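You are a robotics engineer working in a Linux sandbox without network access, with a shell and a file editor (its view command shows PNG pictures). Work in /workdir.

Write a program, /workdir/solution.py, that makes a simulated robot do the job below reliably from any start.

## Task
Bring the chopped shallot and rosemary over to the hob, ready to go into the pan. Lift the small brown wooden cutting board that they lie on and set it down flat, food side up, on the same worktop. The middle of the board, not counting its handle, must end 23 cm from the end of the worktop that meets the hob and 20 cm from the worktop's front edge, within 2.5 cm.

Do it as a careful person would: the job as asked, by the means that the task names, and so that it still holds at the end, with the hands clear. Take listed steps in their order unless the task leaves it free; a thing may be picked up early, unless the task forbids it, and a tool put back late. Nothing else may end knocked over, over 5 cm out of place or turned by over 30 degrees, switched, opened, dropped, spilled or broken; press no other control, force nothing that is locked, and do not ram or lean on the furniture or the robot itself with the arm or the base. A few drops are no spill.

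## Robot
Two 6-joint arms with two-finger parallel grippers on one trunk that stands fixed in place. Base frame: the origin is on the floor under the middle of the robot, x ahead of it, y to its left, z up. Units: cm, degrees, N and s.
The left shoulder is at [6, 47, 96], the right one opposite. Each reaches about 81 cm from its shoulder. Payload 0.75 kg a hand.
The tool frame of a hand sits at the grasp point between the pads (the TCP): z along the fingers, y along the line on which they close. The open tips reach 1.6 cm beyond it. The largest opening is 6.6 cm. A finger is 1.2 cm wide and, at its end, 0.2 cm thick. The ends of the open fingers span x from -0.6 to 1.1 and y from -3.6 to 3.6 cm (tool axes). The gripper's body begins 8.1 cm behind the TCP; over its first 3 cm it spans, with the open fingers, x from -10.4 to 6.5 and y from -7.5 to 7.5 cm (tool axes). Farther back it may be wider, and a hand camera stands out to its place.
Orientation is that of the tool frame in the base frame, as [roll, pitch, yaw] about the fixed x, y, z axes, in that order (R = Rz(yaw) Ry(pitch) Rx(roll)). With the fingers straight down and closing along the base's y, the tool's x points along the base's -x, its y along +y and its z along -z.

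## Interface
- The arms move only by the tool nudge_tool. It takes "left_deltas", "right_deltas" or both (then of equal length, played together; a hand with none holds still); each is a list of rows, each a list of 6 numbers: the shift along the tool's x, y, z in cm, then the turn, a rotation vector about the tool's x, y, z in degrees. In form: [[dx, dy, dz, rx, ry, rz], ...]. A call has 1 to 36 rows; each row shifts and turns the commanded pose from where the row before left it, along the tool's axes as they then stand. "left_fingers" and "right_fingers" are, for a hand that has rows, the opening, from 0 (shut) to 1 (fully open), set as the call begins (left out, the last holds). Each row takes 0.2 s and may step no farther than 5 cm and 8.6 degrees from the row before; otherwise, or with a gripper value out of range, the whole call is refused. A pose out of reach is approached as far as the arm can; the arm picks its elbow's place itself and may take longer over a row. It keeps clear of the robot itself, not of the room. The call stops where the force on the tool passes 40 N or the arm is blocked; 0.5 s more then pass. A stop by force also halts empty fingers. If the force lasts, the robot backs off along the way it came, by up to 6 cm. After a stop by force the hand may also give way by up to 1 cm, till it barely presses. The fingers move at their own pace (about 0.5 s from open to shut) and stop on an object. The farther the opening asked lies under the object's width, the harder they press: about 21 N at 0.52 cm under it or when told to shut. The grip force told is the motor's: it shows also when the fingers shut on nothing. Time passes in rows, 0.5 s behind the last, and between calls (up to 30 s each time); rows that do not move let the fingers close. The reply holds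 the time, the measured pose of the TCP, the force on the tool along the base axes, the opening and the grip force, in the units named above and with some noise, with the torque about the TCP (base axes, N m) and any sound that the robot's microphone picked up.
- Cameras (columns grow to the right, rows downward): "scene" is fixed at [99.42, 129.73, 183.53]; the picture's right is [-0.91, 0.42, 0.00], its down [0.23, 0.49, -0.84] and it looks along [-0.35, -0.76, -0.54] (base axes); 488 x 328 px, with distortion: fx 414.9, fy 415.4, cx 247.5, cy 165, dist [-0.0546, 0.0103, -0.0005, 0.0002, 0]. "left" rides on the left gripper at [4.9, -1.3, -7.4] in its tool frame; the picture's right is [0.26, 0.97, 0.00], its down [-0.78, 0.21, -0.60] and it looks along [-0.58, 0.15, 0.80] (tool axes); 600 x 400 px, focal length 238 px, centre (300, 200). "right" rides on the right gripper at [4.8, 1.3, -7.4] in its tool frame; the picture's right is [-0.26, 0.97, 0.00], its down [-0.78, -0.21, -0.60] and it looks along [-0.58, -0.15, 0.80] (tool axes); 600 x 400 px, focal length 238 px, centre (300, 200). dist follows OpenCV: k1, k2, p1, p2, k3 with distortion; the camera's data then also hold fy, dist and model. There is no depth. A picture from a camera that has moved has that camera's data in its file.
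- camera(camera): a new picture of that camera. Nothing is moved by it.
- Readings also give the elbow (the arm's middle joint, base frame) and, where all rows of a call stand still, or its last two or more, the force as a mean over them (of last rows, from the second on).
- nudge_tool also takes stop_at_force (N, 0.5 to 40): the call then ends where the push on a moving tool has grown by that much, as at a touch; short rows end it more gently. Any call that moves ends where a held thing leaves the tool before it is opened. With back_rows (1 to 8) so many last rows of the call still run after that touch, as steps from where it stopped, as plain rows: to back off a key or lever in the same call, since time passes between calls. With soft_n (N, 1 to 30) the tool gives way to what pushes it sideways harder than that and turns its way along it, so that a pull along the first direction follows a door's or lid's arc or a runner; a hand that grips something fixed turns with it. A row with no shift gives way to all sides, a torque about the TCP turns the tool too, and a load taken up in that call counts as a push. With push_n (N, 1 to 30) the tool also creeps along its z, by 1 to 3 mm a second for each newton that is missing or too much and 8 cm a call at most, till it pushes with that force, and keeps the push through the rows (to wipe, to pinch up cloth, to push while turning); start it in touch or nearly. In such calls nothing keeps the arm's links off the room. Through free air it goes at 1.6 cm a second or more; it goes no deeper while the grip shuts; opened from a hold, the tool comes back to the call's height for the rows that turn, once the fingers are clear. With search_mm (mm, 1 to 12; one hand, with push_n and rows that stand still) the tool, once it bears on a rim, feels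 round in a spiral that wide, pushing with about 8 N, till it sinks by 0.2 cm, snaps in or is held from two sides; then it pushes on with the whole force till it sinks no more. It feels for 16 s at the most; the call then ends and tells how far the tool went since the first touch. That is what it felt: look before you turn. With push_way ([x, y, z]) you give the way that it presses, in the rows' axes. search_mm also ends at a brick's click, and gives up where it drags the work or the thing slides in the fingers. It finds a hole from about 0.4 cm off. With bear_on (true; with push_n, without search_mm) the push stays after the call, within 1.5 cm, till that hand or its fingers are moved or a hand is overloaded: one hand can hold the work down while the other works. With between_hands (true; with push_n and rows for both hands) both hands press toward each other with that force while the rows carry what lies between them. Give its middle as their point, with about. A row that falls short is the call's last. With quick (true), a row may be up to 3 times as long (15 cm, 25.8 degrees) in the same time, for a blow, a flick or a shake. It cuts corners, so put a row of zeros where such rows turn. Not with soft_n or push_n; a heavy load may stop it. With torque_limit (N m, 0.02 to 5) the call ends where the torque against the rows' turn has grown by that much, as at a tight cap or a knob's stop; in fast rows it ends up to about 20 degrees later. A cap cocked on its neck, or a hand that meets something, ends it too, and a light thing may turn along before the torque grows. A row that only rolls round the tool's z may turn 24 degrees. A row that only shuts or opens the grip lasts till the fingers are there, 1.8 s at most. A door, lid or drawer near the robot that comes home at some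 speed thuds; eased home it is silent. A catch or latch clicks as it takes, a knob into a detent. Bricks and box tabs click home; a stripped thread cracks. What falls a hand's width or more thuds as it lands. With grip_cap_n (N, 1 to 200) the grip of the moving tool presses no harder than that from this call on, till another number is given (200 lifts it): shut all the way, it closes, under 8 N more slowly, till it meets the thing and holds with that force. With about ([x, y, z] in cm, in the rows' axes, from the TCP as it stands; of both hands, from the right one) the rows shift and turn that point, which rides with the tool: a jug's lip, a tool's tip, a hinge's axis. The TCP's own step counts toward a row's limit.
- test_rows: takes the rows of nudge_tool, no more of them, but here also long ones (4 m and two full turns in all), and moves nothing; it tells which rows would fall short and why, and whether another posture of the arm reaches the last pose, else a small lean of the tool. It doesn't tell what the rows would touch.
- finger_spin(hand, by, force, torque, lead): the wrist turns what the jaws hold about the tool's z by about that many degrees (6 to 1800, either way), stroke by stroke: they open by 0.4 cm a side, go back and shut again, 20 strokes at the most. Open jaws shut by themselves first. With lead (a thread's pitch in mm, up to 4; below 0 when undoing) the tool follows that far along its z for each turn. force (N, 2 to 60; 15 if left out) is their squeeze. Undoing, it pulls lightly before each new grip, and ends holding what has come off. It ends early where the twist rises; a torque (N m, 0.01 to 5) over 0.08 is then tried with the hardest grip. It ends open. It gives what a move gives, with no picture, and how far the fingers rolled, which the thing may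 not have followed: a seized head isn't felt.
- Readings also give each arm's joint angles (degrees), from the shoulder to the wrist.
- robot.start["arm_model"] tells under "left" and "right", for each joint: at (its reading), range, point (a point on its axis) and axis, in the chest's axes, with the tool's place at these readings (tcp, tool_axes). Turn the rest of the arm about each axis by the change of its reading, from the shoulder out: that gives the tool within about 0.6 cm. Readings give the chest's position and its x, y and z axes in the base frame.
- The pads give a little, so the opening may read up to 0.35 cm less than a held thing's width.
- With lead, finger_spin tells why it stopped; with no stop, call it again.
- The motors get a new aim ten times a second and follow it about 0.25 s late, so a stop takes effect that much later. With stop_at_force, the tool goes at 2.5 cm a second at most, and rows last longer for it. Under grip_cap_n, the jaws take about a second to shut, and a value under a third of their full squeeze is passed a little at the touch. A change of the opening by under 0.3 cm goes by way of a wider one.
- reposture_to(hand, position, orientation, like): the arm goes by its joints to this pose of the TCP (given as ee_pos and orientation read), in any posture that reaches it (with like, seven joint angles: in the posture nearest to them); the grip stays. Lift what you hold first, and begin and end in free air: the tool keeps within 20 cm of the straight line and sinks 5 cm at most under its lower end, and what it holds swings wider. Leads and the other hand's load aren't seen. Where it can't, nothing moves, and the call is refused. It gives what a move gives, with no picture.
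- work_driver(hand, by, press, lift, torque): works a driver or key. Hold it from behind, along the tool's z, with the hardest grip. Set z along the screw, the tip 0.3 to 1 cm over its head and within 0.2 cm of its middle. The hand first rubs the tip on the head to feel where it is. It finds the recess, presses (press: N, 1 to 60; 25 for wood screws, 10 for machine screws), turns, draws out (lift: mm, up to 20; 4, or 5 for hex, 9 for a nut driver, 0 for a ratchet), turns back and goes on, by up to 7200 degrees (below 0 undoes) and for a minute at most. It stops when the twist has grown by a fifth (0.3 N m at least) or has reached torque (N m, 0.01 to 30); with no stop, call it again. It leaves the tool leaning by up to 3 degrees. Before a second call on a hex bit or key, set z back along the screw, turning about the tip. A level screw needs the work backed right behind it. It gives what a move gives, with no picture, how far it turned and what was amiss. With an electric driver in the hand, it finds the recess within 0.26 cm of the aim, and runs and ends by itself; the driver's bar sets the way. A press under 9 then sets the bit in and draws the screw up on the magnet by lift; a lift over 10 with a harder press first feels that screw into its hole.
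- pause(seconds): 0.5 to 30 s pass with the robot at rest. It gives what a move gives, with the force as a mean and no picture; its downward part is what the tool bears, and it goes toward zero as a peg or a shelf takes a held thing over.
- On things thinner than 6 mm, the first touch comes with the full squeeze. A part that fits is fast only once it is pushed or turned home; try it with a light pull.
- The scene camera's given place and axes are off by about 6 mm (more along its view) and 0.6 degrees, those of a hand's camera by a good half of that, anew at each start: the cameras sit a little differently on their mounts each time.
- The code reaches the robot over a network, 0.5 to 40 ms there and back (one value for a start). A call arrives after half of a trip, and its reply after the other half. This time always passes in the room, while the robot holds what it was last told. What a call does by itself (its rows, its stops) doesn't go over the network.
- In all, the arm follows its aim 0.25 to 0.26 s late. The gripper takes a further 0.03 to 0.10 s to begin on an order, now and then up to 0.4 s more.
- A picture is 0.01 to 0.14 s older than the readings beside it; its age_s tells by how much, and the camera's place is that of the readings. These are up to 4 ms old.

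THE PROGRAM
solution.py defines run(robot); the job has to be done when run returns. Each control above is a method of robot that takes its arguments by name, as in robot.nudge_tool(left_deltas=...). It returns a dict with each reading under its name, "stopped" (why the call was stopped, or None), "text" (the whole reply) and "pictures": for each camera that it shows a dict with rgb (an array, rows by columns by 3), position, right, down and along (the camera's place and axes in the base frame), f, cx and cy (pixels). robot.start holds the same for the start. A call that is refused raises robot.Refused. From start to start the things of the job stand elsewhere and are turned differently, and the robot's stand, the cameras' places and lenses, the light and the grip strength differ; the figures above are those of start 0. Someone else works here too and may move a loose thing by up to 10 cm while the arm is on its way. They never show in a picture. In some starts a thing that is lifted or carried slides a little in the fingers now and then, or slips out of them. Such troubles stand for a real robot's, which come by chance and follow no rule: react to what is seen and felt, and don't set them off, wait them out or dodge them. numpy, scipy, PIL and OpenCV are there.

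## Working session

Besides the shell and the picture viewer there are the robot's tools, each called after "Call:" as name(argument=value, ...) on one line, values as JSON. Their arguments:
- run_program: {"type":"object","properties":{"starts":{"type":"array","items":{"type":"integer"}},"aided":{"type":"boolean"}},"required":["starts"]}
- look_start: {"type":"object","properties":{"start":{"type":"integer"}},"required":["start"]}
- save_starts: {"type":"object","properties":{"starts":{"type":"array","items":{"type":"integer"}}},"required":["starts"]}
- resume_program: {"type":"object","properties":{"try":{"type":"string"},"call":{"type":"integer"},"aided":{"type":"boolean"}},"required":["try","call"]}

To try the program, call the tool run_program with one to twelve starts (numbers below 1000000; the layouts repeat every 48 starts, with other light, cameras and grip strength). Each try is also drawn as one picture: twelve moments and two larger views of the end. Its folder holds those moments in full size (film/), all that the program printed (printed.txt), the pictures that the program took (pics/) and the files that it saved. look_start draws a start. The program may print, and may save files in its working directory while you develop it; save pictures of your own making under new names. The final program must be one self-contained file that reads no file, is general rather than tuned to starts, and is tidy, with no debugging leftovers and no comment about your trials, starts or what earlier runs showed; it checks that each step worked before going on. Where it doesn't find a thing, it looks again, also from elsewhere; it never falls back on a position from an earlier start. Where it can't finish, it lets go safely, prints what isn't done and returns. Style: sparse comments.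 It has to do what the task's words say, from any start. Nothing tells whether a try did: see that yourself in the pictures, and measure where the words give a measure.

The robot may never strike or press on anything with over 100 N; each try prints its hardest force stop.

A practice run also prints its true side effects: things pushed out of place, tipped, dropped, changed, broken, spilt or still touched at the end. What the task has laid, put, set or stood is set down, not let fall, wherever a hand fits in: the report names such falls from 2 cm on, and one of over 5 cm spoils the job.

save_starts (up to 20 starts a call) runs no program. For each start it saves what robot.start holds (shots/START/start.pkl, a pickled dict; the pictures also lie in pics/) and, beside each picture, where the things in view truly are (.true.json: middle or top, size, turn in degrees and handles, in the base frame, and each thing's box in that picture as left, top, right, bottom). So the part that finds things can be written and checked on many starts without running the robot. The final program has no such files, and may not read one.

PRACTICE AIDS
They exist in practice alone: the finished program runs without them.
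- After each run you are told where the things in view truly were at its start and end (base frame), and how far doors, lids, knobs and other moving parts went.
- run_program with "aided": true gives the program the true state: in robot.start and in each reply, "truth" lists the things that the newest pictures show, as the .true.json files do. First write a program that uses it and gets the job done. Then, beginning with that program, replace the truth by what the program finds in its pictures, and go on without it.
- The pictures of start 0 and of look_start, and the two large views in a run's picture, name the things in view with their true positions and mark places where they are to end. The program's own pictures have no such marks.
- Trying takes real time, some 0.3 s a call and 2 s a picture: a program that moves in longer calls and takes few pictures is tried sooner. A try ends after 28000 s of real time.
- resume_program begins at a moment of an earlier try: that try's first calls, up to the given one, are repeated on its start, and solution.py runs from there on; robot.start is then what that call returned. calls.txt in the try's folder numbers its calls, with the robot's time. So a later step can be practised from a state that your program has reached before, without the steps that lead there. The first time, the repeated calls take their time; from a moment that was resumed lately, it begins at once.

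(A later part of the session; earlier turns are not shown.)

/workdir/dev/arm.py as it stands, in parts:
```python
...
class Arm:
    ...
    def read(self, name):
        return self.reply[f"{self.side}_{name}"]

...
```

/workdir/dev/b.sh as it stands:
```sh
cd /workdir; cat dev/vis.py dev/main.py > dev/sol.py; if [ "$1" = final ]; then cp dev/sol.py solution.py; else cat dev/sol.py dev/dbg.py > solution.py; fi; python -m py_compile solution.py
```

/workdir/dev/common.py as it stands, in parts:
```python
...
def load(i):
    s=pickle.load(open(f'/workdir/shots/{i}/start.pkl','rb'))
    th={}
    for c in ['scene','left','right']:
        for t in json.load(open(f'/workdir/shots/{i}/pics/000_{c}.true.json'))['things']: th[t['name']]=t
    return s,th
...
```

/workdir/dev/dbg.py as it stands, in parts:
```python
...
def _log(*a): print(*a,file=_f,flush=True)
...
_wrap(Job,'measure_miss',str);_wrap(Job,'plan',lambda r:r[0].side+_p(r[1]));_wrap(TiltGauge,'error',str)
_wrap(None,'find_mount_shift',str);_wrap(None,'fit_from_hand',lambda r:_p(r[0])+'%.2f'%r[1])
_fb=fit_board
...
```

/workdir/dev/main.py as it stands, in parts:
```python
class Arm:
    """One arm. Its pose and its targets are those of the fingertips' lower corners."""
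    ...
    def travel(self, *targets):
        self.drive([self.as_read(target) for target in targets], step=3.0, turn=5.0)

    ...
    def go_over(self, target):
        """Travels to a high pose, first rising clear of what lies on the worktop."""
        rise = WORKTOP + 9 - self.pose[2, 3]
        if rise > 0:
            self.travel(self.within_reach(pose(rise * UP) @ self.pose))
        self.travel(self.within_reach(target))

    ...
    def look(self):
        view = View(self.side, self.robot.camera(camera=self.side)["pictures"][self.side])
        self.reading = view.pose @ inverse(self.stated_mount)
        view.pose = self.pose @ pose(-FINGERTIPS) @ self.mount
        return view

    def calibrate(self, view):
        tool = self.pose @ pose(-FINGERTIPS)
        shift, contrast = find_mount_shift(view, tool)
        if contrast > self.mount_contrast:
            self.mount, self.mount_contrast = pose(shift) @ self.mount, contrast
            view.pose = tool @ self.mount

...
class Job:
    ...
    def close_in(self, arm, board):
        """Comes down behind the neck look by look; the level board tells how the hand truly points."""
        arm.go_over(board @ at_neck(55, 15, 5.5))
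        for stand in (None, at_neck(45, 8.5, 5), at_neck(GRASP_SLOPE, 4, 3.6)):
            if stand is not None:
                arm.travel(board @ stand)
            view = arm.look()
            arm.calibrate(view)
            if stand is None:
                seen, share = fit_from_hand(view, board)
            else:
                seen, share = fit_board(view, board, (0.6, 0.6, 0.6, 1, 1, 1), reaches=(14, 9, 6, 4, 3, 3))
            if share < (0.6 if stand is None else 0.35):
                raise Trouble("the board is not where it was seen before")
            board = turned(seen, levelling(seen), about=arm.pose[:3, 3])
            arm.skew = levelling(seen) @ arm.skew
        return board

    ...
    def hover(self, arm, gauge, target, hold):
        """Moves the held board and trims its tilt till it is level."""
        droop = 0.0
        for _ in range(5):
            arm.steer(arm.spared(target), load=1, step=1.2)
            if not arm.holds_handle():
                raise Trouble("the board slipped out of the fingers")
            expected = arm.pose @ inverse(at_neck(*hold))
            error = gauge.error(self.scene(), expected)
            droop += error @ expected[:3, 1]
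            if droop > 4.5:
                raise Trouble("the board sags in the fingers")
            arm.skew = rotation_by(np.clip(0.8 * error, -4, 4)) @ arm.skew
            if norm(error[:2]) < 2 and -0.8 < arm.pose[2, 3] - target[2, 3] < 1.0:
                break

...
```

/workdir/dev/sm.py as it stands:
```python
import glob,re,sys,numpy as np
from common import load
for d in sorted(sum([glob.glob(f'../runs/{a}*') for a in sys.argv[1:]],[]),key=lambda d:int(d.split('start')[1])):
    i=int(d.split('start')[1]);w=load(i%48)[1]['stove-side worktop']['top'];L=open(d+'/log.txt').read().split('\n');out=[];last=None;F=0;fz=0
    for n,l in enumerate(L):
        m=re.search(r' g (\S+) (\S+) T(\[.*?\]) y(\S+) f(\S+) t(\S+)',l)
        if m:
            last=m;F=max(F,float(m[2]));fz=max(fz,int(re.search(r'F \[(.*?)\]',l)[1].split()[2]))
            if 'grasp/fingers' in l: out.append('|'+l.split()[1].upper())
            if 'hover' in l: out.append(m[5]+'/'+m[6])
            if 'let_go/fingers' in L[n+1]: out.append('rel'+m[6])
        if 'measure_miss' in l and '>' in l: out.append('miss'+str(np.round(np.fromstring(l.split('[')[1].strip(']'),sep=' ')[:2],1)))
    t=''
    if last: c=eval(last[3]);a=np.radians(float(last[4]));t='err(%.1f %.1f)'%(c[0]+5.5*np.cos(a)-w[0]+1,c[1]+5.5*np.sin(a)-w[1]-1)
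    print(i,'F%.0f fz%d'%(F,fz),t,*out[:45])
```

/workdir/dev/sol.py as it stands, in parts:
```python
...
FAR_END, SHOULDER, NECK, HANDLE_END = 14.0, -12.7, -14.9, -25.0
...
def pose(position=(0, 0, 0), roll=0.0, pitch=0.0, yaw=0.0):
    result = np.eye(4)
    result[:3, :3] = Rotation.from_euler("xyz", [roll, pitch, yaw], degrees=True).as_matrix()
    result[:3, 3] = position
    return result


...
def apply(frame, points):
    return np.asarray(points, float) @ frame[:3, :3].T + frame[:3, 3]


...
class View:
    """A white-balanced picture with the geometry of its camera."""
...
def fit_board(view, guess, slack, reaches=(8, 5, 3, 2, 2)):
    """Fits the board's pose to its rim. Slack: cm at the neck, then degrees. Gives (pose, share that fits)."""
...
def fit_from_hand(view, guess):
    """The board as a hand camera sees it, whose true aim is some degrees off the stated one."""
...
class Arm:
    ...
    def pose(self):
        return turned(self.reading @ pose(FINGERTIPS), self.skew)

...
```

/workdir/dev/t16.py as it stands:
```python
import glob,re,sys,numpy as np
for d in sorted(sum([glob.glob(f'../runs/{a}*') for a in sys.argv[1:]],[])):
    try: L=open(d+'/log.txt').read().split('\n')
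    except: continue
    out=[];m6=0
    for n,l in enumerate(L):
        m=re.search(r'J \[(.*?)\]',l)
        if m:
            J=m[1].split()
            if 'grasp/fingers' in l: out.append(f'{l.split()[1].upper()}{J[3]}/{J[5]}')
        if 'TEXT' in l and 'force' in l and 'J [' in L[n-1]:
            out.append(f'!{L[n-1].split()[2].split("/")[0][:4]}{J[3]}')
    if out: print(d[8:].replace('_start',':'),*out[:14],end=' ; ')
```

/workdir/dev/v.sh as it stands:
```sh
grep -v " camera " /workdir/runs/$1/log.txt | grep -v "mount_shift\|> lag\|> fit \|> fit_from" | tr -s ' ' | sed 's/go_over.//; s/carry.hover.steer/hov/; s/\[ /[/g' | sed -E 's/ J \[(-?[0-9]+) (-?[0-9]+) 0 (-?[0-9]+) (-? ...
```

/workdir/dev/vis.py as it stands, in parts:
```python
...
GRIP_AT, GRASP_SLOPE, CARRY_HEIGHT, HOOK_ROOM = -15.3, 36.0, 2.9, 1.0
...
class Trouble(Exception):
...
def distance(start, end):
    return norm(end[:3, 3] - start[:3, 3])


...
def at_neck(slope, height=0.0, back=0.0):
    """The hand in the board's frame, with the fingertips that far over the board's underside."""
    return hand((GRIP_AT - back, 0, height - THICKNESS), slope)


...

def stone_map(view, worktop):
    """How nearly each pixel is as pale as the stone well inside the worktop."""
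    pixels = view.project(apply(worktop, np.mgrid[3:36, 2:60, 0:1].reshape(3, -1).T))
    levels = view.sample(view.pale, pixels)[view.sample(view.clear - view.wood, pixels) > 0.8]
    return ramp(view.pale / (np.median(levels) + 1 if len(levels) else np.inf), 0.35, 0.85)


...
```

Call:
run_program(starts=[96,98,102,107,111,124,127,129,138,143], aided=true)

```text
start 96: the program ran to its end; ended at 67 s after 48 calls; force stops 0; side effects: none; picture: runs/031_start96/film.png
truly, at the start (base frame, cm): small cutting board middle [47.3, 19.8, 92.2], turned 0.0 degrees; stove-side worktop top [66.0, -23.0, 91.4], turned -90.0 degrees
truly, at the end (base frame, cm): small cutting board middle [60.6, -17.6, 92.2], turned -40.0 degrees; stove-side worktop top [66.0, -23.0, 91.4], turned -90.0 degrees; roast potato piece middle [50.5, -55.5, 93.4], turned -84.0 degrees; roast potato piece middle [52.2, -55.9, 93.6], turned -33.0 degrees; roast potato piece middle [54.7, -54.3, 93.6], turned -90.0 degrees; roast potato piece middle [49.4, -58.1, 93.5], turned -90.0 degrees; roast potato piece middle [51.7, -57.6, 93.4], turned -89.0 degrees; roast potato piece middle [53.6, -56.4, 93.2], turned -89.0 degrees; roast potato piece middle [56.2, -55.4, 94.2], turned -81.0 degrees; roast potato piece middle [57.4, -54.7, 93.3], turned -91.0 degrees; roast potato piece middle [55.8, -56.4, 93.2], turned -90.0 degrees; roast potato piece middle [51.0, -60.2, 93.2], turned -90.0 degrees; roast potato piece middle [53.5, -59.0, 93.6], turned -90.0 degrees; roast potato piece middle [53.1, -60.6, 93.5], turned -64.0 degrees; roast potato piece middle [57.4, -57.8, 93.4], turned -90.0 degrees
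truly, parts that move: baking top drawer slides from 0 (shut) to 420 (open) mm: 0 at the start, 0 to 0 on the way, 0 at the end; cutlery drawer slides from 0 (shut) to 420 (open) mm: 0 at the start, 0 to 0 on the way, 0 at the end
The board lies by the hob, 0.9 cm from the asked place.

start 98: the program ran to its end; ended at 106 s after 77 calls; force stops 0; side effects: none; picture: runs/031_start98/film.png
truly, at the start (base frame, cm): small cutting board middle [42.3, 12.1, 92.2], turned 0.0 degrees; stove-side worktop top [51.0, -23.0, 91.4], turned -90.0 degrees; cutlery drawer middle [52.3, -19.1, 77.5], slid to 0.0 (shut 0.0, open 42.0); roast potato piece middle [39.7, -54.3, 93.6], turned -90.0 degrees; roast potato piece middle [35.5, -55.5, 93.4], turned -84.0 degrees; roast potato piece middle [37.2, -55.9, 93.6], turned -33.0 degrees; roast potato piece middle [41.2, -55.4, 94.2], turned -81.0 degrees; roast potato piece middle [38.6, -56.4, 93.2], turned -89.0 degrees; roast potato piece middle [34.4, -58.1, 93.5], turned -90.0 degrees; roast potato piece middle [36.7, -57.6, 93.4], turned -89.0 degrees; roast potato piece middle [45.3, -56.0, 93.5], turned -89.0 degrees; roast potato piece middle [47.2, -55.9, 93.9], turned -140.0 degrees; roast potato piece middle [42.4, -57.8, 93.4], turned -90.0 degrees
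truly, at the end (base frame, cm): small cutting board middle [44.8, -20.0, 92.2], turned -27.0 degrees; stove-side worktop top [51.0, -23.0, 91.4], turned -90.0 degrees; roast potato piece middle [35.5, -55.5, 93.4], turned -84.0 degrees; roast potato piece middle [39.7, -54.3, 93.6], turned -90.0 degrees; nylon spatula middle [64.2, 48.2, 91.9], turned -76.0 degrees; roast potato piece middle [37.2, -55.9, 93.6], turned -33.0 degrees; roast potato piece middle [41.2, -55.4, 94.2], turned -81.0 degrees; roast potato piece middle [42.4, -54.7, 93.3], turned -91.0 degrees; roast potato piece middle [38.6, -56.4, 93.2], turned -89.0 degrees; roast potato piece middle [34.4, -58.1, 93.5], turned -90.0 degrees; roast potato piece middle [36.7, -57.6, 93.4], turned -89.0 degrees; roast potato piece middle [40.8, -56.4, 93.2], turned -90.0 degrees; roast potato piece middle [38.5, -59.0, 93.6], turned -90.0 degrees
truly, parts that move: cutlery drawer slides from 0 (shut) to 420 (open) mm: 0 at the start, 0 to 0 on the way, 0 at the end
The board lies by the hob, 0.7 cm from the asked place.

start 102: the program ran to its end; ended at 67 s after 48 calls; force stops 0; side effects: none; picture: runs/031_start102/film.png
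truly, at the start (base frame, cm): small cutting board middle [62.0, 20.5, 92.2], turned 0.0 degrees; stove-side worktop top [66.0, -18.0, 91.4], turned -90.0 degrees
truly, at the end (base frame, cm): small cutting board middle [59.9, -14.9, 92.2], turned -32.0 degrees; stove-side worktop top [66.0, -18.0, 91.4], turned -90.0 degrees; roast potato piece middle [50.5, -50.5, 93.4], turned -84.0 degrees; roast potato piece middle [52.2, -50.9, 93.6], turned -33.0 degrees; roast potato piece middle [49.4, -53.1, 93.5], turned -90.0 degrees; roast potato piece middle [54.7, -49.3, 93.6], turned -90.0 degrees; roast potato piece middle [51.7, -52.6, 93.4], turned -89.0 degrees; roast potato piece middle [53.6, -51.4, 93.2], turned -89.0 degrees; roast potato piece middle [56.2, -50.5, 94.2], turned -81.0 degrees; roast potato piece middle [57.4, -49.7, 93.3], turned -91.0 degrees; roast potato piece middle [51.0, -55.2, 93.2], turned -90.0 degrees; roast potato piece middle [55.8, -51.4, 93.2], turned -90.0 degrees; roast potato piece middle [53.5, -54.0, 93.6], turned -90.0 degrees; roast potato piece middle [53.1, -55.6, 93.5], turned -64.0 degrees; roast potato piece middle [57.3, -52.8, 93.4], turned -90.0 degrees; roast potato piece middle [56.4, -55.0, 95.2], turned -87.0 degrees
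truly, parts that move: cutlery drawer slides from 0 (shut) to 420 (open) mm: 0 at the start, 0 to 0 on the way, 0 at the end; baking top drawer slides from 0 (shut) to 420 (open) mm: 0 at the start, 0 to 0 on the way, 0 at the end
The board lies by the hob, 0.9 cm from the asked place.

start 107: the program ran to its end; ended at 67 s after 50 calls; force stops 0; side effects: none; picture: runs/031_start107/film.png
truly, at the start (base frame, cm): small cutting board middle [55.2, 17.3, 92.2], turned 0.0 degrees; stove-side worktop top [61.0, -23.0, 91.4], turned -90.0 degrees; roast potato piece middle [45.5, -55.5, 93.4], turned -84.0 degrees; cutlery drawer middle [62.3, -19.1, 77.5], slid to 0.0 (shut 0.0, open 42.0)
truly, at the end (base frame, cm): small cutting board middle [55.4, -18.4, 92.2], turned -35.0 degrees; stove-side worktop top [61.0, -23.0, 91.4], turned -90.0 degrees; roast potato piece middle [45.5, -55.5, 93.4], turned -84.0 degrees; roast potato piece middle [47.2, -55.9, 93.6], turned -33.0 degrees; roast potato piece middle [49.7, -54.3, 93.6], turned -90.0 degrees; roast potato piece middle [44.4, -58.1, 93.5], turned -90.0 degrees; roast potato piece middle [51.2, -55.4, 94.2], turned -81.0 degrees; roast potato piece middle [48.6, -56.4, 93.2], turned -89.0 degrees; roast potato piece middle [46.7, -57.6, 93.4], turned -89.0 degrees; roast potato piece middle [52.4, -54.7, 93.3], turned -91.0 degrees; roast potato piece middle [50.8, -56.4, 93.2], turned -90.0 degrees; roast potato piece middle [48.5, -59.0, 93.6], turned -90.0 degrees; roast potato piece middle [46.0, -60.2, 93.2], turned -90.0 degrees; roast potato piece middle [52.4, -57.8, 93.4], turned -90.0 degrees; roast potato piece middle [48.1, -60.6, 93.5], turned -64.0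 degrees; roast potato piece middle [55.3, -56.0, 93.5], turned -89.0 degrees
truly, parts that move: cutlery drawer slides from 0 (shut) to 420 (open) mm: 0 at the start, 0 to 0 on the way, 0 at the end; baking top drawer slides from 0 (shut) to 420 (open) mm: 0 at the start, 0 to 0 on the way, 0 at the end
The board lies by the hob, 0.2 cm from the asked place.

start 111: the program ran to its end; ended at 182 s after 133 calls; force stops 1, the hardest at 40 N; side effects: none; picture: runs/031_start111/film.png
truly, at the start (base frame, cm): small cutting board middle [49.3, 6.5, 92.2], turned 0.0 degrees; stove-side worktop top [51.0, -33.0, 91.4], turned -90.0 degrees; trivet middle [66.0, 72.0, 92.3], turned -90.0 degrees; cutlery drawer middle [52.3, -29.2, 77.5], slid to 0.0 (shut 0.0, open 42.0); nylon spatula middle [64.2, 38.1, 91.9], turned -76.0 degrees
truly, at the end (base frame, cm): small cutting board middle [44.3, -30.2, 92.2], turned -25.0 degrees; stove-side worktop top [51.0, -33.0, 91.4], turned -90.0 degrees; roast potato piece middle [39.7, -64.3, 93.6], turned -90.0 degrees; roast potato piece middle [35.5, -65.5, 93.4], turned -84.0 degrees; roast potato piece middle [37.2, -65.9, 93.6], turned -33.0 degrees; roast potato piece middle [41.2, -65.5, 94.2], turned -81.0 degrees; roast potato piece middle [42.4, -64.7, 93.3], turned -91.0 degrees; nylon spatula middle [64.2, 38.1, 91.9], turned -76.0 degrees; roast potato piece middle [38.6, -66.4, 93.2], turned -89.0 degrees; roast potato piece middle [34.4, -68.1, 93.5], turned -90.0 degrees; roast potato piece middle [36.7, -67.6, 93.4], turned -89.0 degrees; roast potato piece middle [47.8, -64.6, 93.2], turned -90.0 degrees; roast potato piece middle [45.3, -66.0, 93.5], turned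 -89.0 degrees; roast potato piece middle [47.2, -65.9, 93.9], turned -140.0 degrees
truly, parts that move: cutlery drawer slides from 0 (shut) to 420 (open) mm: 0 at the start, 0 to 0 on the way, 0 at the end; baking top drawer slides from 0 (shut) to 420 (open) mm: 0 at the start, 0 to 0 on the way, 0 at the end
Looking again: the board sags in the fingers.
Looking again: the right arm was stopped (stopped in row 3 (right hand): the held thing left the tool; the commanded pose is now the measured one).
The board lies by the hob, 1.0 cm from the asked place.

start 124: the program ran to its end; ended at 166 s after 116 calls; force stops 0; side effects: none; picture: runs/031_start124/film.png
truly, at the start (base frame, cm): small cutting board middle [52.2, 14.2, 92.2], turned 0.0 degrees; stove-side worktop top [61.0, -23.0, 91.4], turned -90.0 degrees
truly, at the end (base frame, cm): small cutting board middle [56.2, -19.1, 92.2], turned -35.0 degrees; stove-side worktop top [61.0, -23.0, 91.4], turned -90.0 degrees; roast potato piece middle [45.5, -55.5, 93.4], turned -84.0 degrees; roast potato piece middle [47.2, -55.9, 93.6], turned -33.0 degrees; roast potato piece middle [49.7, -54.3, 93.6], turned -90.0 degrees; roast potato piece middle [44.4, -58.1, 93.5], turned -90.0 degrees; roast potato piece middle [51.2, -55.5, 94.2], turned -81.0 degrees; roast potato piece middle [48.6, -56.4, 93.2], turned -89.0 degrees; roast potato piece middle [46.7, -57.6, 93.4], turned -89.0 degrees; roast potato piece middle [52.4, -54.7, 93.3], turned -91.0 degrees; roast potato piece middle [50.8, -56.4, 93.2], turned -90.0 degrees; roast potato piece middle [48.5, -59.0, 93.6], turned -90.0 degrees; roast potato piece middle [46.0, -60.2, 93.2], turned -90.0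 degrees; roast potato piece middle [52.3, -57.8, 93.4], turned -90.0 degrees; roast potato piece middle [48.1, -60.6, 93.5], turned -64.0 degrees; roast potato piece middle [55.3, -56.0, 93.5], turned -89.0 degrees
truly, parts that move: baking top drawer slides from 0 (shut) to 420 (open) mm: 0 at the start, 0 to 0 on the way, 0 at the end; cutlery drawer slides from 0 (shut) to 420 (open) mm: 0 at the start, 0 to 0 on the way, 0 at the end
Looking again: the left arm was stopped (stopped in row 4 (left hand): the held thing left the tool; the commanded pose is now the measured one).
Looking again: the board slipped out of the fingers.
Looking again: the left arm was stopped (stopped in row 7 (left hand): the held thing left the tool; the commanded pose is now the measured one).
The board lies by the hob, 0.8 cm from the asked place.

start 127: the program ran to its end; ended at 111 s after 73 calls; force stops 0; side effects: none; picture: runs/031_start127/film.png
truly, at the start (base frame, cm): small cutting board middle [57.0, 3.3, 92.2], turned 0.0 degrees; stove-side worktop top [66.0, -18.0, 91.4], turned -90.0 degrees
truly, at the end (base frame, cm): small cutting board middle [59.2, -14.5, 92.2], turned -32.0 degrees; stove-side worktop top [66.0, -18.0, 91.4], turned -90.0 degrees; roast potato piece middle [50.5, -50.5, 93.4], turned -84.0 degrees; roast potato piece middle [52.2, -50.9, 93.6], turned -33.0 degrees; roast potato piece middle [49.4, -53.1, 93.5], turned -90.0 degrees; roast potato piece middle [54.7, -49.3, 93.6], turned -90.0 degrees; roast potato piece middle [51.7, -52.6, 93.4], turned -89.0 degrees; roast potato piece middle [53.6, -51.4, 93.2], turned -89.0 degrees; roast potato piece middle [56.2, -50.5, 94.2], turned -81.0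 degrees; roast potato piece middle [57.4, -49.7, 93.3], turned -91.0 degrees; roast potato piece middle [51.0, -55.2, 93.2], turned -90.0 degrees; roast potato piece middle [55.8, -51.4, 93.2], turned -90.0 degrees; roast potato piece middle [53.5, -54.0, 93.6], turned -90.0 degrees; roast potato piece middle [53.1, -55.6, 93.5], turned -64.0 degrees; roast potato piece middle [57.3, -52.8, 93.4], turned -90.0 degrees; roast potato piece middle [56.4, -55.0, 95.2], turned -87.0 degrees
truly, parts that move: cutlery drawer slides from 0 (shut) to 420 (open) mm: 0 at the start, 0 to 0 on the way, 0 at the end
Looking again: the board sags in the fingers.
The board lies by the hob, 1.1 cm from the asked place.

start 129: the program ran to its end; ended at 69 s after 50 calls; force stops 0; side effects: none; picture: runs/031_start129/film.png
truly, at the start (base frame, cm): small cutting board middle [64.4, 19.1, 92.2], turned 0.0 degrees; stove-side worktop top [61.0, -23.0, 91.4], turned -90.0 degrees
truly, at the end (base frame, cm): small cutting board middle [54.8, -18.3, 92.2], turned -34.0 degrees; stove-side worktop top [61.0, -23.0, 91.4], turned -90.0 degrees; roast potato piece middle [45.5, -55.5, 93.4], turned -84.0 degrees; roast potato piece middle [47.2, -55.9, 93.6], turned -33.0 degrees; roast potato piece middle [49.7, -54.3, 93.6], turned -90.0 degrees; roast potato piece middle [44.4, -58.1, 93.5], turned -90.0 degrees; roast potato piece middle [51.2, -55.5, 94.2], turned -81.0 degrees; roast potato piece middle [48.6, -56.4, 93.2], turned -89.0 degrees; roast potato piece middle [46.7, -57.6, 93.4], turned -89.0 degrees; roast potato piece middle [52.4, -54.7, 93.3], turned -91.0 degrees; roast potato piece middle [50.8, -56.4, 93.2],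 turned -90.0 degrees; roast potato piece middle [48.5, -59.0, 93.6], turned -90.0 degrees; roast potato piece middle [46.0, -60.2, 93.2], turned -90.0 degrees; roast potato piece middle [52.3, -57.8, 93.4], turned -90.0 degrees; roast potato piece middle [48.1, -60.6, 93.5], turned -64.0 degrees; roast potato piece middle [55.3, -56.0, 93.5], turned -89.0 degrees
truly, parts that move: cutlery drawer slides from 0 (shut) to 420 (open) mm: 0 at the start, 0 to 0 on the way, 0 at the end; baking top drawer slides from 0 (shut) to 420 (open) mm: 0 at the start, 0 to 0 on the way, 0 at the end
The board lies by the hob, 0.6 cm from the asked place.

start 138: the program ran to its end; ended at 59 s after 43 calls; force stops 0; side effects: none; picture: runs/031_start138/film.png
truly, at the start (base frame, cm): small cutting board middle [45.7, 33.0, 92.2], turned 0.0 degrees; stove-side worktop top [51.0, 7.0, 91.4], turned -90.0 degrees; roast potato piece middle [35.5, -25.5, 93.4], turned -84.0 degrees; roast potato piece middle [39.7, -24.3, 93.6], turned -90.0 degrees; roast potato piece middle [37.2, -25.9, 93.6], turned -33.0 degrees; roast potato piece middle [41.2, -25.5, 94.2], turned -81.0 degrees; roast potato piece middle [42.4, -24.7, 93.3], turned -91.0 degrees; roast potato piece middle [38.6, -26.4, 93.2], turned -89.0 degrees; roast potato piece middle [34.4, -28.1, 93.5], turned -90.0 degrees; roast potato piece middle [36.7, -27.6, 93.4], turned -89.0 degrees; roast potato piece middle [38.5, -29.0, 93.6], turned -90.0 degrees; roast potato piece middle [42.4, -27.8, 93.4], turned -90.0 degrees; roast potato piece middle [45.3, -26.0, 93.5], turned -89.0 degrees; roast potato piece middle [36.0, -30.2, 93.2], turned -90.0 degrees; roast potato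 piece middle [47.8, -24.6, 93.2], turned -90.0 degrees; roast potato piece middle [47.2, -25.9, 93.9], turned -140.0 degrees
truly, at the end (base frame, cm): small cutting board middle [45.0, 8.6, 92.2], turned -2.0 degrees; stove-side worktop top [51.0, 7.0, 91.4], turned -90.0 degrees; roast potato piece middle [35.5, -25.5, 93.4], turned -84.0 degrees; roast potato piece middle [34.4, -28.1, 93.5], turned -90.0 degrees; roast potato piece middle [37.2, -25.9, 93.6], turned -33.0 degrees; roast potato piece middle [36.7, -27.6, 93.4], turned -89.0 degrees; roast potato piece middle [39.7, -24.3, 93.6], turned -90.0 degrees; roast potato piece middle [36.0, -30.2, 93.2], turned -90.0 degrees; roast potato piece middle [38.6, -26.4, 93.2], turned -89.0 degrees; roast potato piece middle [41.2, -25.5, 94.2], turned -81.0 degrees; roast potato piece middle [38.5, -29.0, 93.6], turned -90.0 degrees; roast potato piece middle [38.1, -30.6, 93.5], turned -64.0 degrees; roast potato piece middle [35.0, -33.8, 93.5], turned -90.0 degrees; roast potato piece middle [40.8, -26.4, 93.2], turned -90.0 degrees; roast potato piece middle [41.4, -30.0, 95.2], turned -87.0 degrees; roast potato piece middle [42.4, -24.7, 93.3], turned -91.0 degrees
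truly, parts that move: cutlery drawer slides from 0 (shut) to 420 (open) mm: 0 at the start, 0 to 0 on the way, 0 at the end
The board lies by the hob, 1.1 cm from the asked place.

start 143: the program ran to its end; ended at 115 s after 84 calls; force stops 0; side effects: none; picture: runs/031_start143/film.png
truly, at the start (base frame, cm): small cutting board middle [64.2, 17.1, 92.2], turned 0.0 degrees; stove-side worktop top [66.0, -18.0, 91.4], turned -90.0 degrees
truly, at the end (base frame, cm): small cutting board middle [59.9, -14.0, 92.2], turned -32.0 degrees; stove-side worktop top [66.0, -18.0, 91.4], turned -90.0 degrees; roast potato piece middle [50.5, -50.5, 93.4], turned -84.0 degrees; roast potato piece middle [52.2, -50.9, 93.6], turned -33.0 degrees; roast potato piece middle [49.4, -53.1, 93.5], turned -90.0 degrees; roast potato piece middle [54.7, -49.3, 93.6], turned -90.0 degrees; roast potato piece middle [51.7, -52.6, 93.4], turned -89.0 degrees; roast potato piece middle [53.6, -51.4, 93.2], turned -89.0 degrees; roast potato piece middle [56.2, -50.5, 94.2], turned -81.0 degrees; roast potato piece middle [57.4, -49.7, 93.3], turned -91.0 degrees; roast potato piece middle [51.0, -55.2, 93.2], turned -90.0 degrees; roast potato piece middle [55.8, -51.4, 93.2], turned -90.0 degrees; roast potato piece middle [53.5, -54.0, 93.6], turned -90.0 degrees; roast potato piece middle [53.1, -55.6, 93.5], turned -64.0 degrees
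truly, parts that move: baking top drawer slides from 0 (shut) to 420 (open) mm: 0 at the start, 0 to 0 on the way, 0 at the end; cutlery drawer slides from 0 (shut) to 420 (open) mm: 0 at the start, 0 to 0 on the way, 0 at the end
The board lies by the hob, 0.4 cm from the asked place.
```

```bash
cd /workdir/dev && python sm.py 031 | cut -c1-420; python t16.py 031
```

```text
96 F31 fz10 err(-0.2 0.9) |L 2.3/4.7 3.2/4.4 2.7/2.8 2.5/2.7 2.4/2.7 3.3/3.9 2.2/3.6 miss[-0.  -0.9]
98 F34 fz12 err(-0.3 -0.5) |L 1.8/2.9 1.5/2.9 1.8/2.4 1.3/2.4 1.4/2.5 miss[ 1.6 -1.4] |R 3.3/3.5 3.8/4.3 miss[0.2 0.7]
102 F34 fz13 err(-0.4 -0.8) |L 2.2/4.5 2.9/5.1 2.4/2.9 2.3/2.9 2.5/2.7 1.8/2.3 miss[0.4 0.8]
107 F33 fz12 err(-0.1 0.4) |L 2.4/3.7 2.9/4.5 2.0/2.4 2.6/3.0 2.6/2.9 2.1/2.4 miss[ 0.1 -0.1]
111 F31 fz20 err(-0.7 -0.5) |L 3.2/3.2 4.2/5.0 2.0/2.2 1.8/2.2 1.9/2.4 3.2/3.6 2.8/3.4 miss[ 1.4 -1.6] |R 3.5/3.7 1.1/4.7 miss[0.7 0.3] |R |R 0.0/0.0 miss[ 0.5 -0.1] |R 2.0/2.8 2.5/2.7 miss[0.8 0.5]
124 F26 fz11 err(0.7 -0.3) |L 0.0/0.0 |L 0.0/0.0 |L 2.4/3.5 3.2/4.8 0.0/0.0 |L 2.3/3.5 2.8/5.2 2.7/3.6 2.9/3.8 2.8/3.5 miss[-0.8  0.2]
127 F28 fz11 err(-1.1 -0.4) |L 0.0/2.6 0.0/2.0 |L 2.3/2.6 2.8/3.6 2.7/3.0 2.6/3.3 miss[1.  0.4]
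129 F34 fz12 err(-0.6 0.6) |L 3.4/4.4 4.4/5.5 2.6/3.4 2.2/2.5 2.1/2.5 1.8/2.2 2.1/2.3 miss[ 0.5 -0.4]
138 F33 fz17 err(0.5 0.4) |L 2.5/3.7 2.9/4.3 2.6/2.9 1.7/2.4 miss[-0.6 -0.9]
143 F34 fz11 err(-0.4 0.1) |L 3.4/3.5 3.6/4.4 2.6/3.2 1.6/2.0 2.0/2.3 1.7/2.5 miss[ 2.3 -1.4] |R 0.5/3.2 2.6/3.2 2.8/3.2 miss[ 0.2 -0.2]
031:102 L110/31 ; 031:107 L113/40 ; 031:111 L97/55 R103/80 R127/64 !gras127 R127/64 R126/64 ; 031:124 L112/45 L109/45 L106/47 L94/46 ; 031:127 L75/55 L77/55 ; 031:129 L101/34 ; 031:138 L151/37 ; 031:143 L96/37 R55/83 ; 031:96 L128/46 ; 031:98 L115/58 R98/79 ; 
```

```bash
cd /workdir/dev && cat > t21.py <<'EOF'
import glob,re,sys,numpy as np
from common import load
np.set_printoptions(precision=1,suppress=True)
for d in sorted(sum([glob.glob(f'../runs/{a}*') for a in sys.argv[1:]],[])):
    i=int(d.split('start')[1]);w=np.array(load(i%48)[1]['stove-side worktop']['top'][:2]);L=open(d+'/log.txt').read().split('\n')
    num=lambda l,k=0:np.array(re.findall(r'\[(.*?)\]',l)[k].split(),float)
    def truth(l):
        m=re.search(r'T(\[.*?\]) y(\S+)',l);c=eval(m[1]);a=np.radians(float(m[2]));return np.array([c[0]+5.5*np.cos(a),c[1]+5.5*np.sin(a),float(m[2])])
    last=None
    for l in L:
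        if '> find_worktop' in l: sv=num(l)[:2]-(w-(21,22));sy=num(l,1)[2]
        if ' T[' in l: last=truth(l)
        if '> close_in' in l: ci=np.append(num(l)[:2],num(l,1)[2])-last
        if '> plan' in l: tg=np.append(num(l)[:2],num(l,1)[2]);side=l.split()[2][0]
        if 'measure_miss' in l and '>' in l:
            print(i,side,'survey',sv,'%.1f'%sy,'pick est-true',ci,'placed-target',last-tg,'err',last[:2]-w-(-1,1));break
EOF
python t21.py 030 031; sh v.sh 031_start127 | sed -n '/grasp.steer/,/let_go/p' | sed 's/ J[0-9-].*//' | cut -c1-130 | sed -n '4,12p'; sh v.sh 031_start111 | grep -B4 -A2 "f1.1 t4.7" | cut -c1-150
```

```text
0 l survey [0.3 0.7] -0.5 pick est-true [-0.8 -0.6 -1. ] placed-target [0.5 0.4 0.5] err [1.  0.9]
21 r survey [0.  0.3] 0.0 pick est-true [-0.4 -0.2 -1.2] placed-target [ 0.3 -0.1  0. ] err [0.3 0.2]
25 r survey [ 0.  -0.2] 0.0 pick est-true [-0.1  0.7  1.9] placed-target [-0.3  0.3  0. ] err [-0.3  0.1]
27 l survey [-0.6  0.4] 1.0 pick est-true [0.4 2.  1.8] placed-target [-1.4 -1.3  0. ] err [-2.4 -0.6]
5 l survey [0.  0.3] 0.5 pick est-true [-0.5 -2.1 -1. ] placed-target [ 0.5  1.6 -0.5] err [0.3 1.9]
7 l survey [-0.3 -0.5] 0.0 pick est-true [ 0.2 -1.1 -1.5] placed-target [ 0.   0.5 -1. ] err [-0.3  0. ]
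102 l survey [-0.4 -0.4] 0.0 pick est-true [-0.4  0.5  0.2] placed-target [-0.  -0.4  0. ] err [-0.4 -0.8]
107 l survey [-0.1  0.2] 0.0 pick est-true [-0.3 -0.3 -0.2] placed-target [ 0.   0.2 -1. ] err [-0.1  0.4]
111 l survey [-0.5  2.1] 0.0 pick est-true [0.8 1.1 2. ] placed-target [-0.8 -0.5 -1. ] err [-1.3  1.6]
124 l survey [-0.3 -0.9] -0.5 pick est-true [-0.8 -0.5  1.4] placed-target [ 0.8  0.8 -0.5] err [ 0.7 -0.3]
127 l survey [-0.3 -0.7] 0.0 pick est-true [ 0.6 -0.2 -0.6] placed-target [-0.8  0.3  0. ] err [-1.1 -0.4]
129 l survey [-0.6 -0.4] 0.5 pick est-true [ 0.  -1.2 -0.8] placed-target [ 0.2  0.9 -0.5] err [-0.6  0.6]
138 l survey [ 0.8 -0.1] 0.5 pick est-true [ 0.2 -0.5 -0.6] placed-target [-0.1  0.3 -0.5] err [0.5 0.4]
143 l survey [-1.8  1.4] 0.0 pick est-true [ 0.6 -0.1 -1.4] placed-target [-0.7  0.   1. ] err [-2.5  1.4]
96 l survey [-0.1  0.6] 0.5 pick est-true [-0.8 -0.6 -1. ] placed-target [ 0.1  0.1 -0.5] err [-0.2  0.9]
98 l survey [-1.1  1.6] -0.5 pick est-true [ 0.5 -0.1 -1.4] placed-target [-0.7 -0.1  0.5] err [-1.6  1.4]
19 l grasp/steer [48. 2.9 92.9][2.2 33.1 0.8] F [-12 20 1] g 6.62 0.1 T[57.1, 3.2, 92.2] y0.0 f0.0 t0.0
20 l grasp/touch_down [48. 2.9 92.9][2. 33. 0.8] F [-9 13 6] g 6.62 0.1 T[57.1, 3.2, 92.2] y0.0 f0.0 t0.0
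21 l grasp/touch_down [48.1 2.8 92.9][1.8 32.6 0.7] F [-4 4 8] g 6.62 0.0 T[57.2, 3.1, 92.2] y0.0 f0.0 t0.0
22 l grasp/fingers [48.2 2.6 92.9][1.2 31.9 0.2] F [-2 -2 11] g 4.38 27.1 T[57.6, 2.9, 92.2] y0.0 f0.0 t0.0
24 l carry/steer [48.5 2.6 95. ][1. 20.3 -0. ] F [9 -16 -6] g 4.38 26.7 T[57.9, 3.0, 93.4] y0.0 f0.0 t2.4
25 l hov [47.7 3. 95.5][2.1 10.7 -0.5] F [3 -4 3] g 4.38 27.6 T[57.2, 3.5, 93.5] y-1.0 f0.0 t2.6
 > error [0.85 3.79 0.27]
27 l hov [47.7 3.2 95.1][1.9 8.4 -0.8] F [1 0 0] g 4.38 27.4 T[57.2, 3.7, 93.3] y-1.0 f0.0 t2.0
 > error [0.31 2.22 -0.02]
62 r grasp/fingers [35.9 -21.3 90.2][0.3 40.3 -44.5] F [-2 5 10] g 4.38 29.9 T[44.7, -26.9, 92.3] y-41.0 f0.0 t0.0 J63,22,103,-48,80,127
64 r carry/steer [36.4 -20.7 93.5][1.7 29.3 -44.6] F [-4 -16 -2] g 4.38 29.7 T[45.0, -25.9, 94.5] y-41.0 f0.0 t4.5 J66,24,99,-54,90,130
65 r hov [35.7 -21.7 93.8][-0.3 19.1 -45.5] F [1 -2 -2] g 4.38 30.2 T[44.2, -26.6, 95.8] y-40.0 f3.5 t3.7 J69,27,101,-60,96,133
 > error [-1.84 -0.37 5.31]
67 r hov [33.7 -27.2 94.7][1.7 18.7 -30.1] F [4 14 -15] g 4.38 29.7 T[43.6, -29.5, 95.1] y-25.0 f1.1 t4.7 J71,10,127,-69,84,140
 > error [2.8 3.79 1.99]
69 r put_down_here/put_down/steer [33.8 -27. 91.8][1.6 22.2 -28.7] F [-2 3 4] g 4.38 30.4 T[43.8, -29.1, 92.7] y-24.0 f0.0 t1.0 J70,12,128,-69,78,142
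```

```bash
cd /workdir/dev && ls ../runs/031_start96/pics | head -12 | tr '\n' ' '; cat > t22.py <<'EOF'
import glob,re,sys,json,numpy as np
from PIL import Image
from sol import *
np.set_printoptions(precision=2,suppress=True,linewidth=200)
D=[(0,0,0),(1.5,0,0),(-1.5,0,0),(3,0,0),(-3,0,0),(6,0,0),(-6,0,0),(0,1.5,0),(0,3,0),(0,6,0),(2,2,0),(0,0,10)]
res={0:[],1:[],2:[]}
for d in sorted(glob.glob('../runs/03[01]*')):
    L=open(d+'/log.txt').read().split('\n');pics=sorted(glob.glob(d+'/pics/*.png'));pics=[p for p in pics if not p.split('/')[-1].startswith('000')]
    k=-1;stage=0
    for n,l in enumerate(L):
        if re.match(r'\d+ camera',l):
            k+=1
            if 'close_in' in L[n-1] and stage<3:
                side=l.split()[2];assert side in pics[k],(l,pics[k])
                j=json.load(open(pics[k][:-4]+'.json'));j['rgb']=np.array(Image.open(pics[k]).convert('RGB'));v=View(side,j)
                m=n+1
                while L[m+1].startswith('  > fi'): m+=1
                a=[np.array(x.split(),float) for x in re.findall(r'\[(.*?)\]',L[m])]
                B,s=fit_from_hand(v,pose(a[0],*a[1]));row=[]
                if stage:
                    for dx,dy,da in D:
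                        S,s=fit_board(v,B@pose((dx,dy,0),yaw=da),(0.6,0.6,0.6,1,1,1),reaches=(14,9,6,4,3,3))
                        e=norm(apply(S,(NECK,0,0))-apply(B,(NECK,0,0)));row.append(s if (e>0.7 or not row) else np.nan)
                    res[stage].append([float(L[m][-4:])]+row)
                stage+=1
print(D)
for s in(1,2):
    r=np.array(res[s]);print(s,'true min',r[:,0].min(),np.sort(r[:,0]));print('  wrong max',np.nanmax(r[:,2:],axis=0),'n',np.isfinite(r[:,2:]).sum(0))
EOF
python t22.py 2>&1 | tail -8; grep -h -A3 "close_in/travel" ../runs/0[0-3]*/log.txt | grep -B1 "" | awk '/> fit \[/{print substr($0,length($0)-3)}' | sort -n | head -30 | tr '\n' ' '
```

```text
000_left.json 000_left.png 000_right.json 000_right.png 000_scene.json 000_scene.png 001_scene.json 001_scene.png 002_scene.json 002_scene.png 004_right.json 004_right.png /workdir/dev/t22.py:28: RuntimeWarning: All-NaN slice encountered
  r=np.array(res[s]);print(s,'true min',r[:,0].min(),np.sort(r[:,0]));print('  wrong max',np.nanmax(r[:,2:],axis=0),'n',np.isfinite(r[:,2:]).sum(0))
[(0, 0, 0), (1.5, 0, 0), (-1.5, 0, 0), (3, 0, 0), (-3, 0, 0), (6, 0, 0), (-6, 0, 0), (0, 1.5, 0), (0, 3, 0), (0, 6, 0), (2, 2, 0), (0, 0, 10)]
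1 true min 0.46 [0.46 0.5  0.52 0.54 0.54 0.54 0.55 0.56 0.57 0.58 0.6  0.61 0.62 0.63 0.63 0.63]
  wrong max [0.41 0.28 0.4  0.39 0.3  0.34 0.33 0.37 0.13 0.38 0.27] n [ 4  3 16 16 16 16  4 16 16 13 16]
2 true min 0.69 [0.69 0.74 0.79 0.82 0.82 0.85 0.86 0.87]
  wrong max [ nan 0.7  0.66 0.64 0.53 0.55  nan 0.63 0.17 0.49 0.35] n [0 2 8 8 8 8 0 1 8 1 8]
0.38 0.44 0.47 0.51 0.52 0.53 0.54 0.55 0.56 0.56 0.56 0.56 0.57 0.58 0.59 0.59 0.59 0.60 0.60 0.61 0.61 0.61 0.62 0.62 0.64 0.65 0.65 0.65 0.66 0.66 
```

```bash
cd /workdir/dev && python - <<'EOF'
s=open('main.py').read()
old=s[s.index("        arm.go_over(board @ at_neck(55, 15, 5.5))"):s.index('''                raise Trouble("the board is not where''')]
new='''        arm.go_over(board @ at_neck(55, 15, 5.5))
        for stand, least_share in ((None, 0.6), (at_neck(45, 8.5, 5), 0.3), (at_neck(GRASP_SLOPE, 4, 3.6), 0.45)):
            if stand is not None:
                arm.travel(board @ stand)
            view = arm.look()
            arm.calibrate(view)
            seen, share = fit_from_hand(view, board) if stand is None else track(view, board)
            if share < least_share:
'''
s=s.replace(old,new).replace("if droop > 4.5:","if droop > 5:")
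open('main.py','w').write(s)
v=open('vis.py').read()
v=v.replace('''def stone_map(''','''def track(view, board):
    """Refines the board's pose from close by. No share if it has been shifted along its handle."""
    fits = [fit_board(view, board @ pose((shift, 0, 0)), (0.6, 0.6, 0.6, 1, 1, 1), reaches=(14, 9, 6, 4, 3, 3))
            for shift in (0, -2, 2, -4, 4, -6, 6, -8, 8)]
    seen, share = fits[0]
    is_shifted = any(better > share + 0.08 and distance(seen, other) > 1.2 for other, better in fits)
    return seen, 0.0 if is_shifted else share


def stone_map(''')
open('vis.py','w').write(v)
t=open('t22.py').read()
t=t.replace("S,s=fit_board(v,B@pose((dx,dy,0),yaw=da),(0.6,0.6,0.6,1,1,1),reaches=(14,9,6,4,3,3))","S,s=track(v,B@pose((dx,dy,0),yaw=da))").replace("np.sort(r[:,0])","np.sort(r[:,1])").replace("if 'close_in' in L[n-1] and stage<3","if 'close_in' in L[n-1]+L[n-2] and stage<3")
open('t22.py','w').write(t)
EOF
sh b.sh; time python t22.py 2>&1 | tail -4; python - <<'EOF'
import glob,numpy as np
S=[]
for f in glob.glob('/workdir/runs/0[0-3]*/log.txt'):
    L=open(f).read().split('\n')
    S+=[float(L[n-1][-4:]) for n,l in enumerate(L) if '> close_in' in l and '> fit ' in L[n-1]]
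print(len(S),np.sort(S)[:15])
EOF
```

```text
1 true min 0.6 [0.6  0.62 0.64 0.67 0.69 0.7  0.71 0.71 0.72 0.73 0.75 0.78 0.79 0.81 0.85 0.86]
  wrong max [ nan  nan 0.   0.   0.   0.    nan 0.6  0.16 0.61 0.33] n [ 0  0 16 16 16 16  0  7 16 13 16]
2 true min 0.46 [0.01 0.29 0.32 0.38 0.39 0.39 0.39 0.4  0.41 0.45 0.45 0.46 0.46 0.55 0.56 0.63]
  wrong max [0.41 0.28 0.4  0.25 0.01 0.   0.33 0.37 0.13 0.38 0.27] n [ 4  3 16 16 16 16  4 16 16 13 16]
141 [0.38 0.44 0.45 0.46 0.46 0.47 0.48 0.49 0.49 0.5  0.5  0.5  0.5  0.51
 0.51]
real	2m17.623s
user	2m15.628s
sys	0m0.845s
```

```bash
cd /workdir/dev && sed -i 's/(at_neck(45, 8.5, 5), 0.3), (at_neck(GRASP_SLOPE, 4, 3.6), 0.45)/(at_neck(45, 8.5, 5), 0.45), (at_neck(GRASP_SLOPE, 4, 3.6), 0.3)/' main.py && sed -i "s/^_wrap(None,'find_mount_shift',str);/_wrap(None,'track',lambda r:'%.2f'%r[1]);_wrap(None,'find_mount_shift',str);/" dbg.py && sh b.sh && cat >> ../solution.py <<'EOF'

_n=Arm.nudge
def nudge(s,rows,**o):
    if o.get(s.side+'_fingers')==0: o['grip_cap_n']=19
    _n(s,rows,**o)
Arm.nudge=nudge
LEAST_SQUEEZE=24
_fbd=Job.find_board;_c=[0]
def find_board(s):
    b=_fbd(s);_c[0]+=1
    if _c[0]==2:
        a=np.random.default_rng(int(b[0,3]*100)).uniform(0,6.28);b=pose((9*np.cos(a),9*np.sin(a),0))@b;_log('FAKE',np.degrees(a))
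    return b
Job.find_board=find_board
EOF
```

```text
(no output)
```

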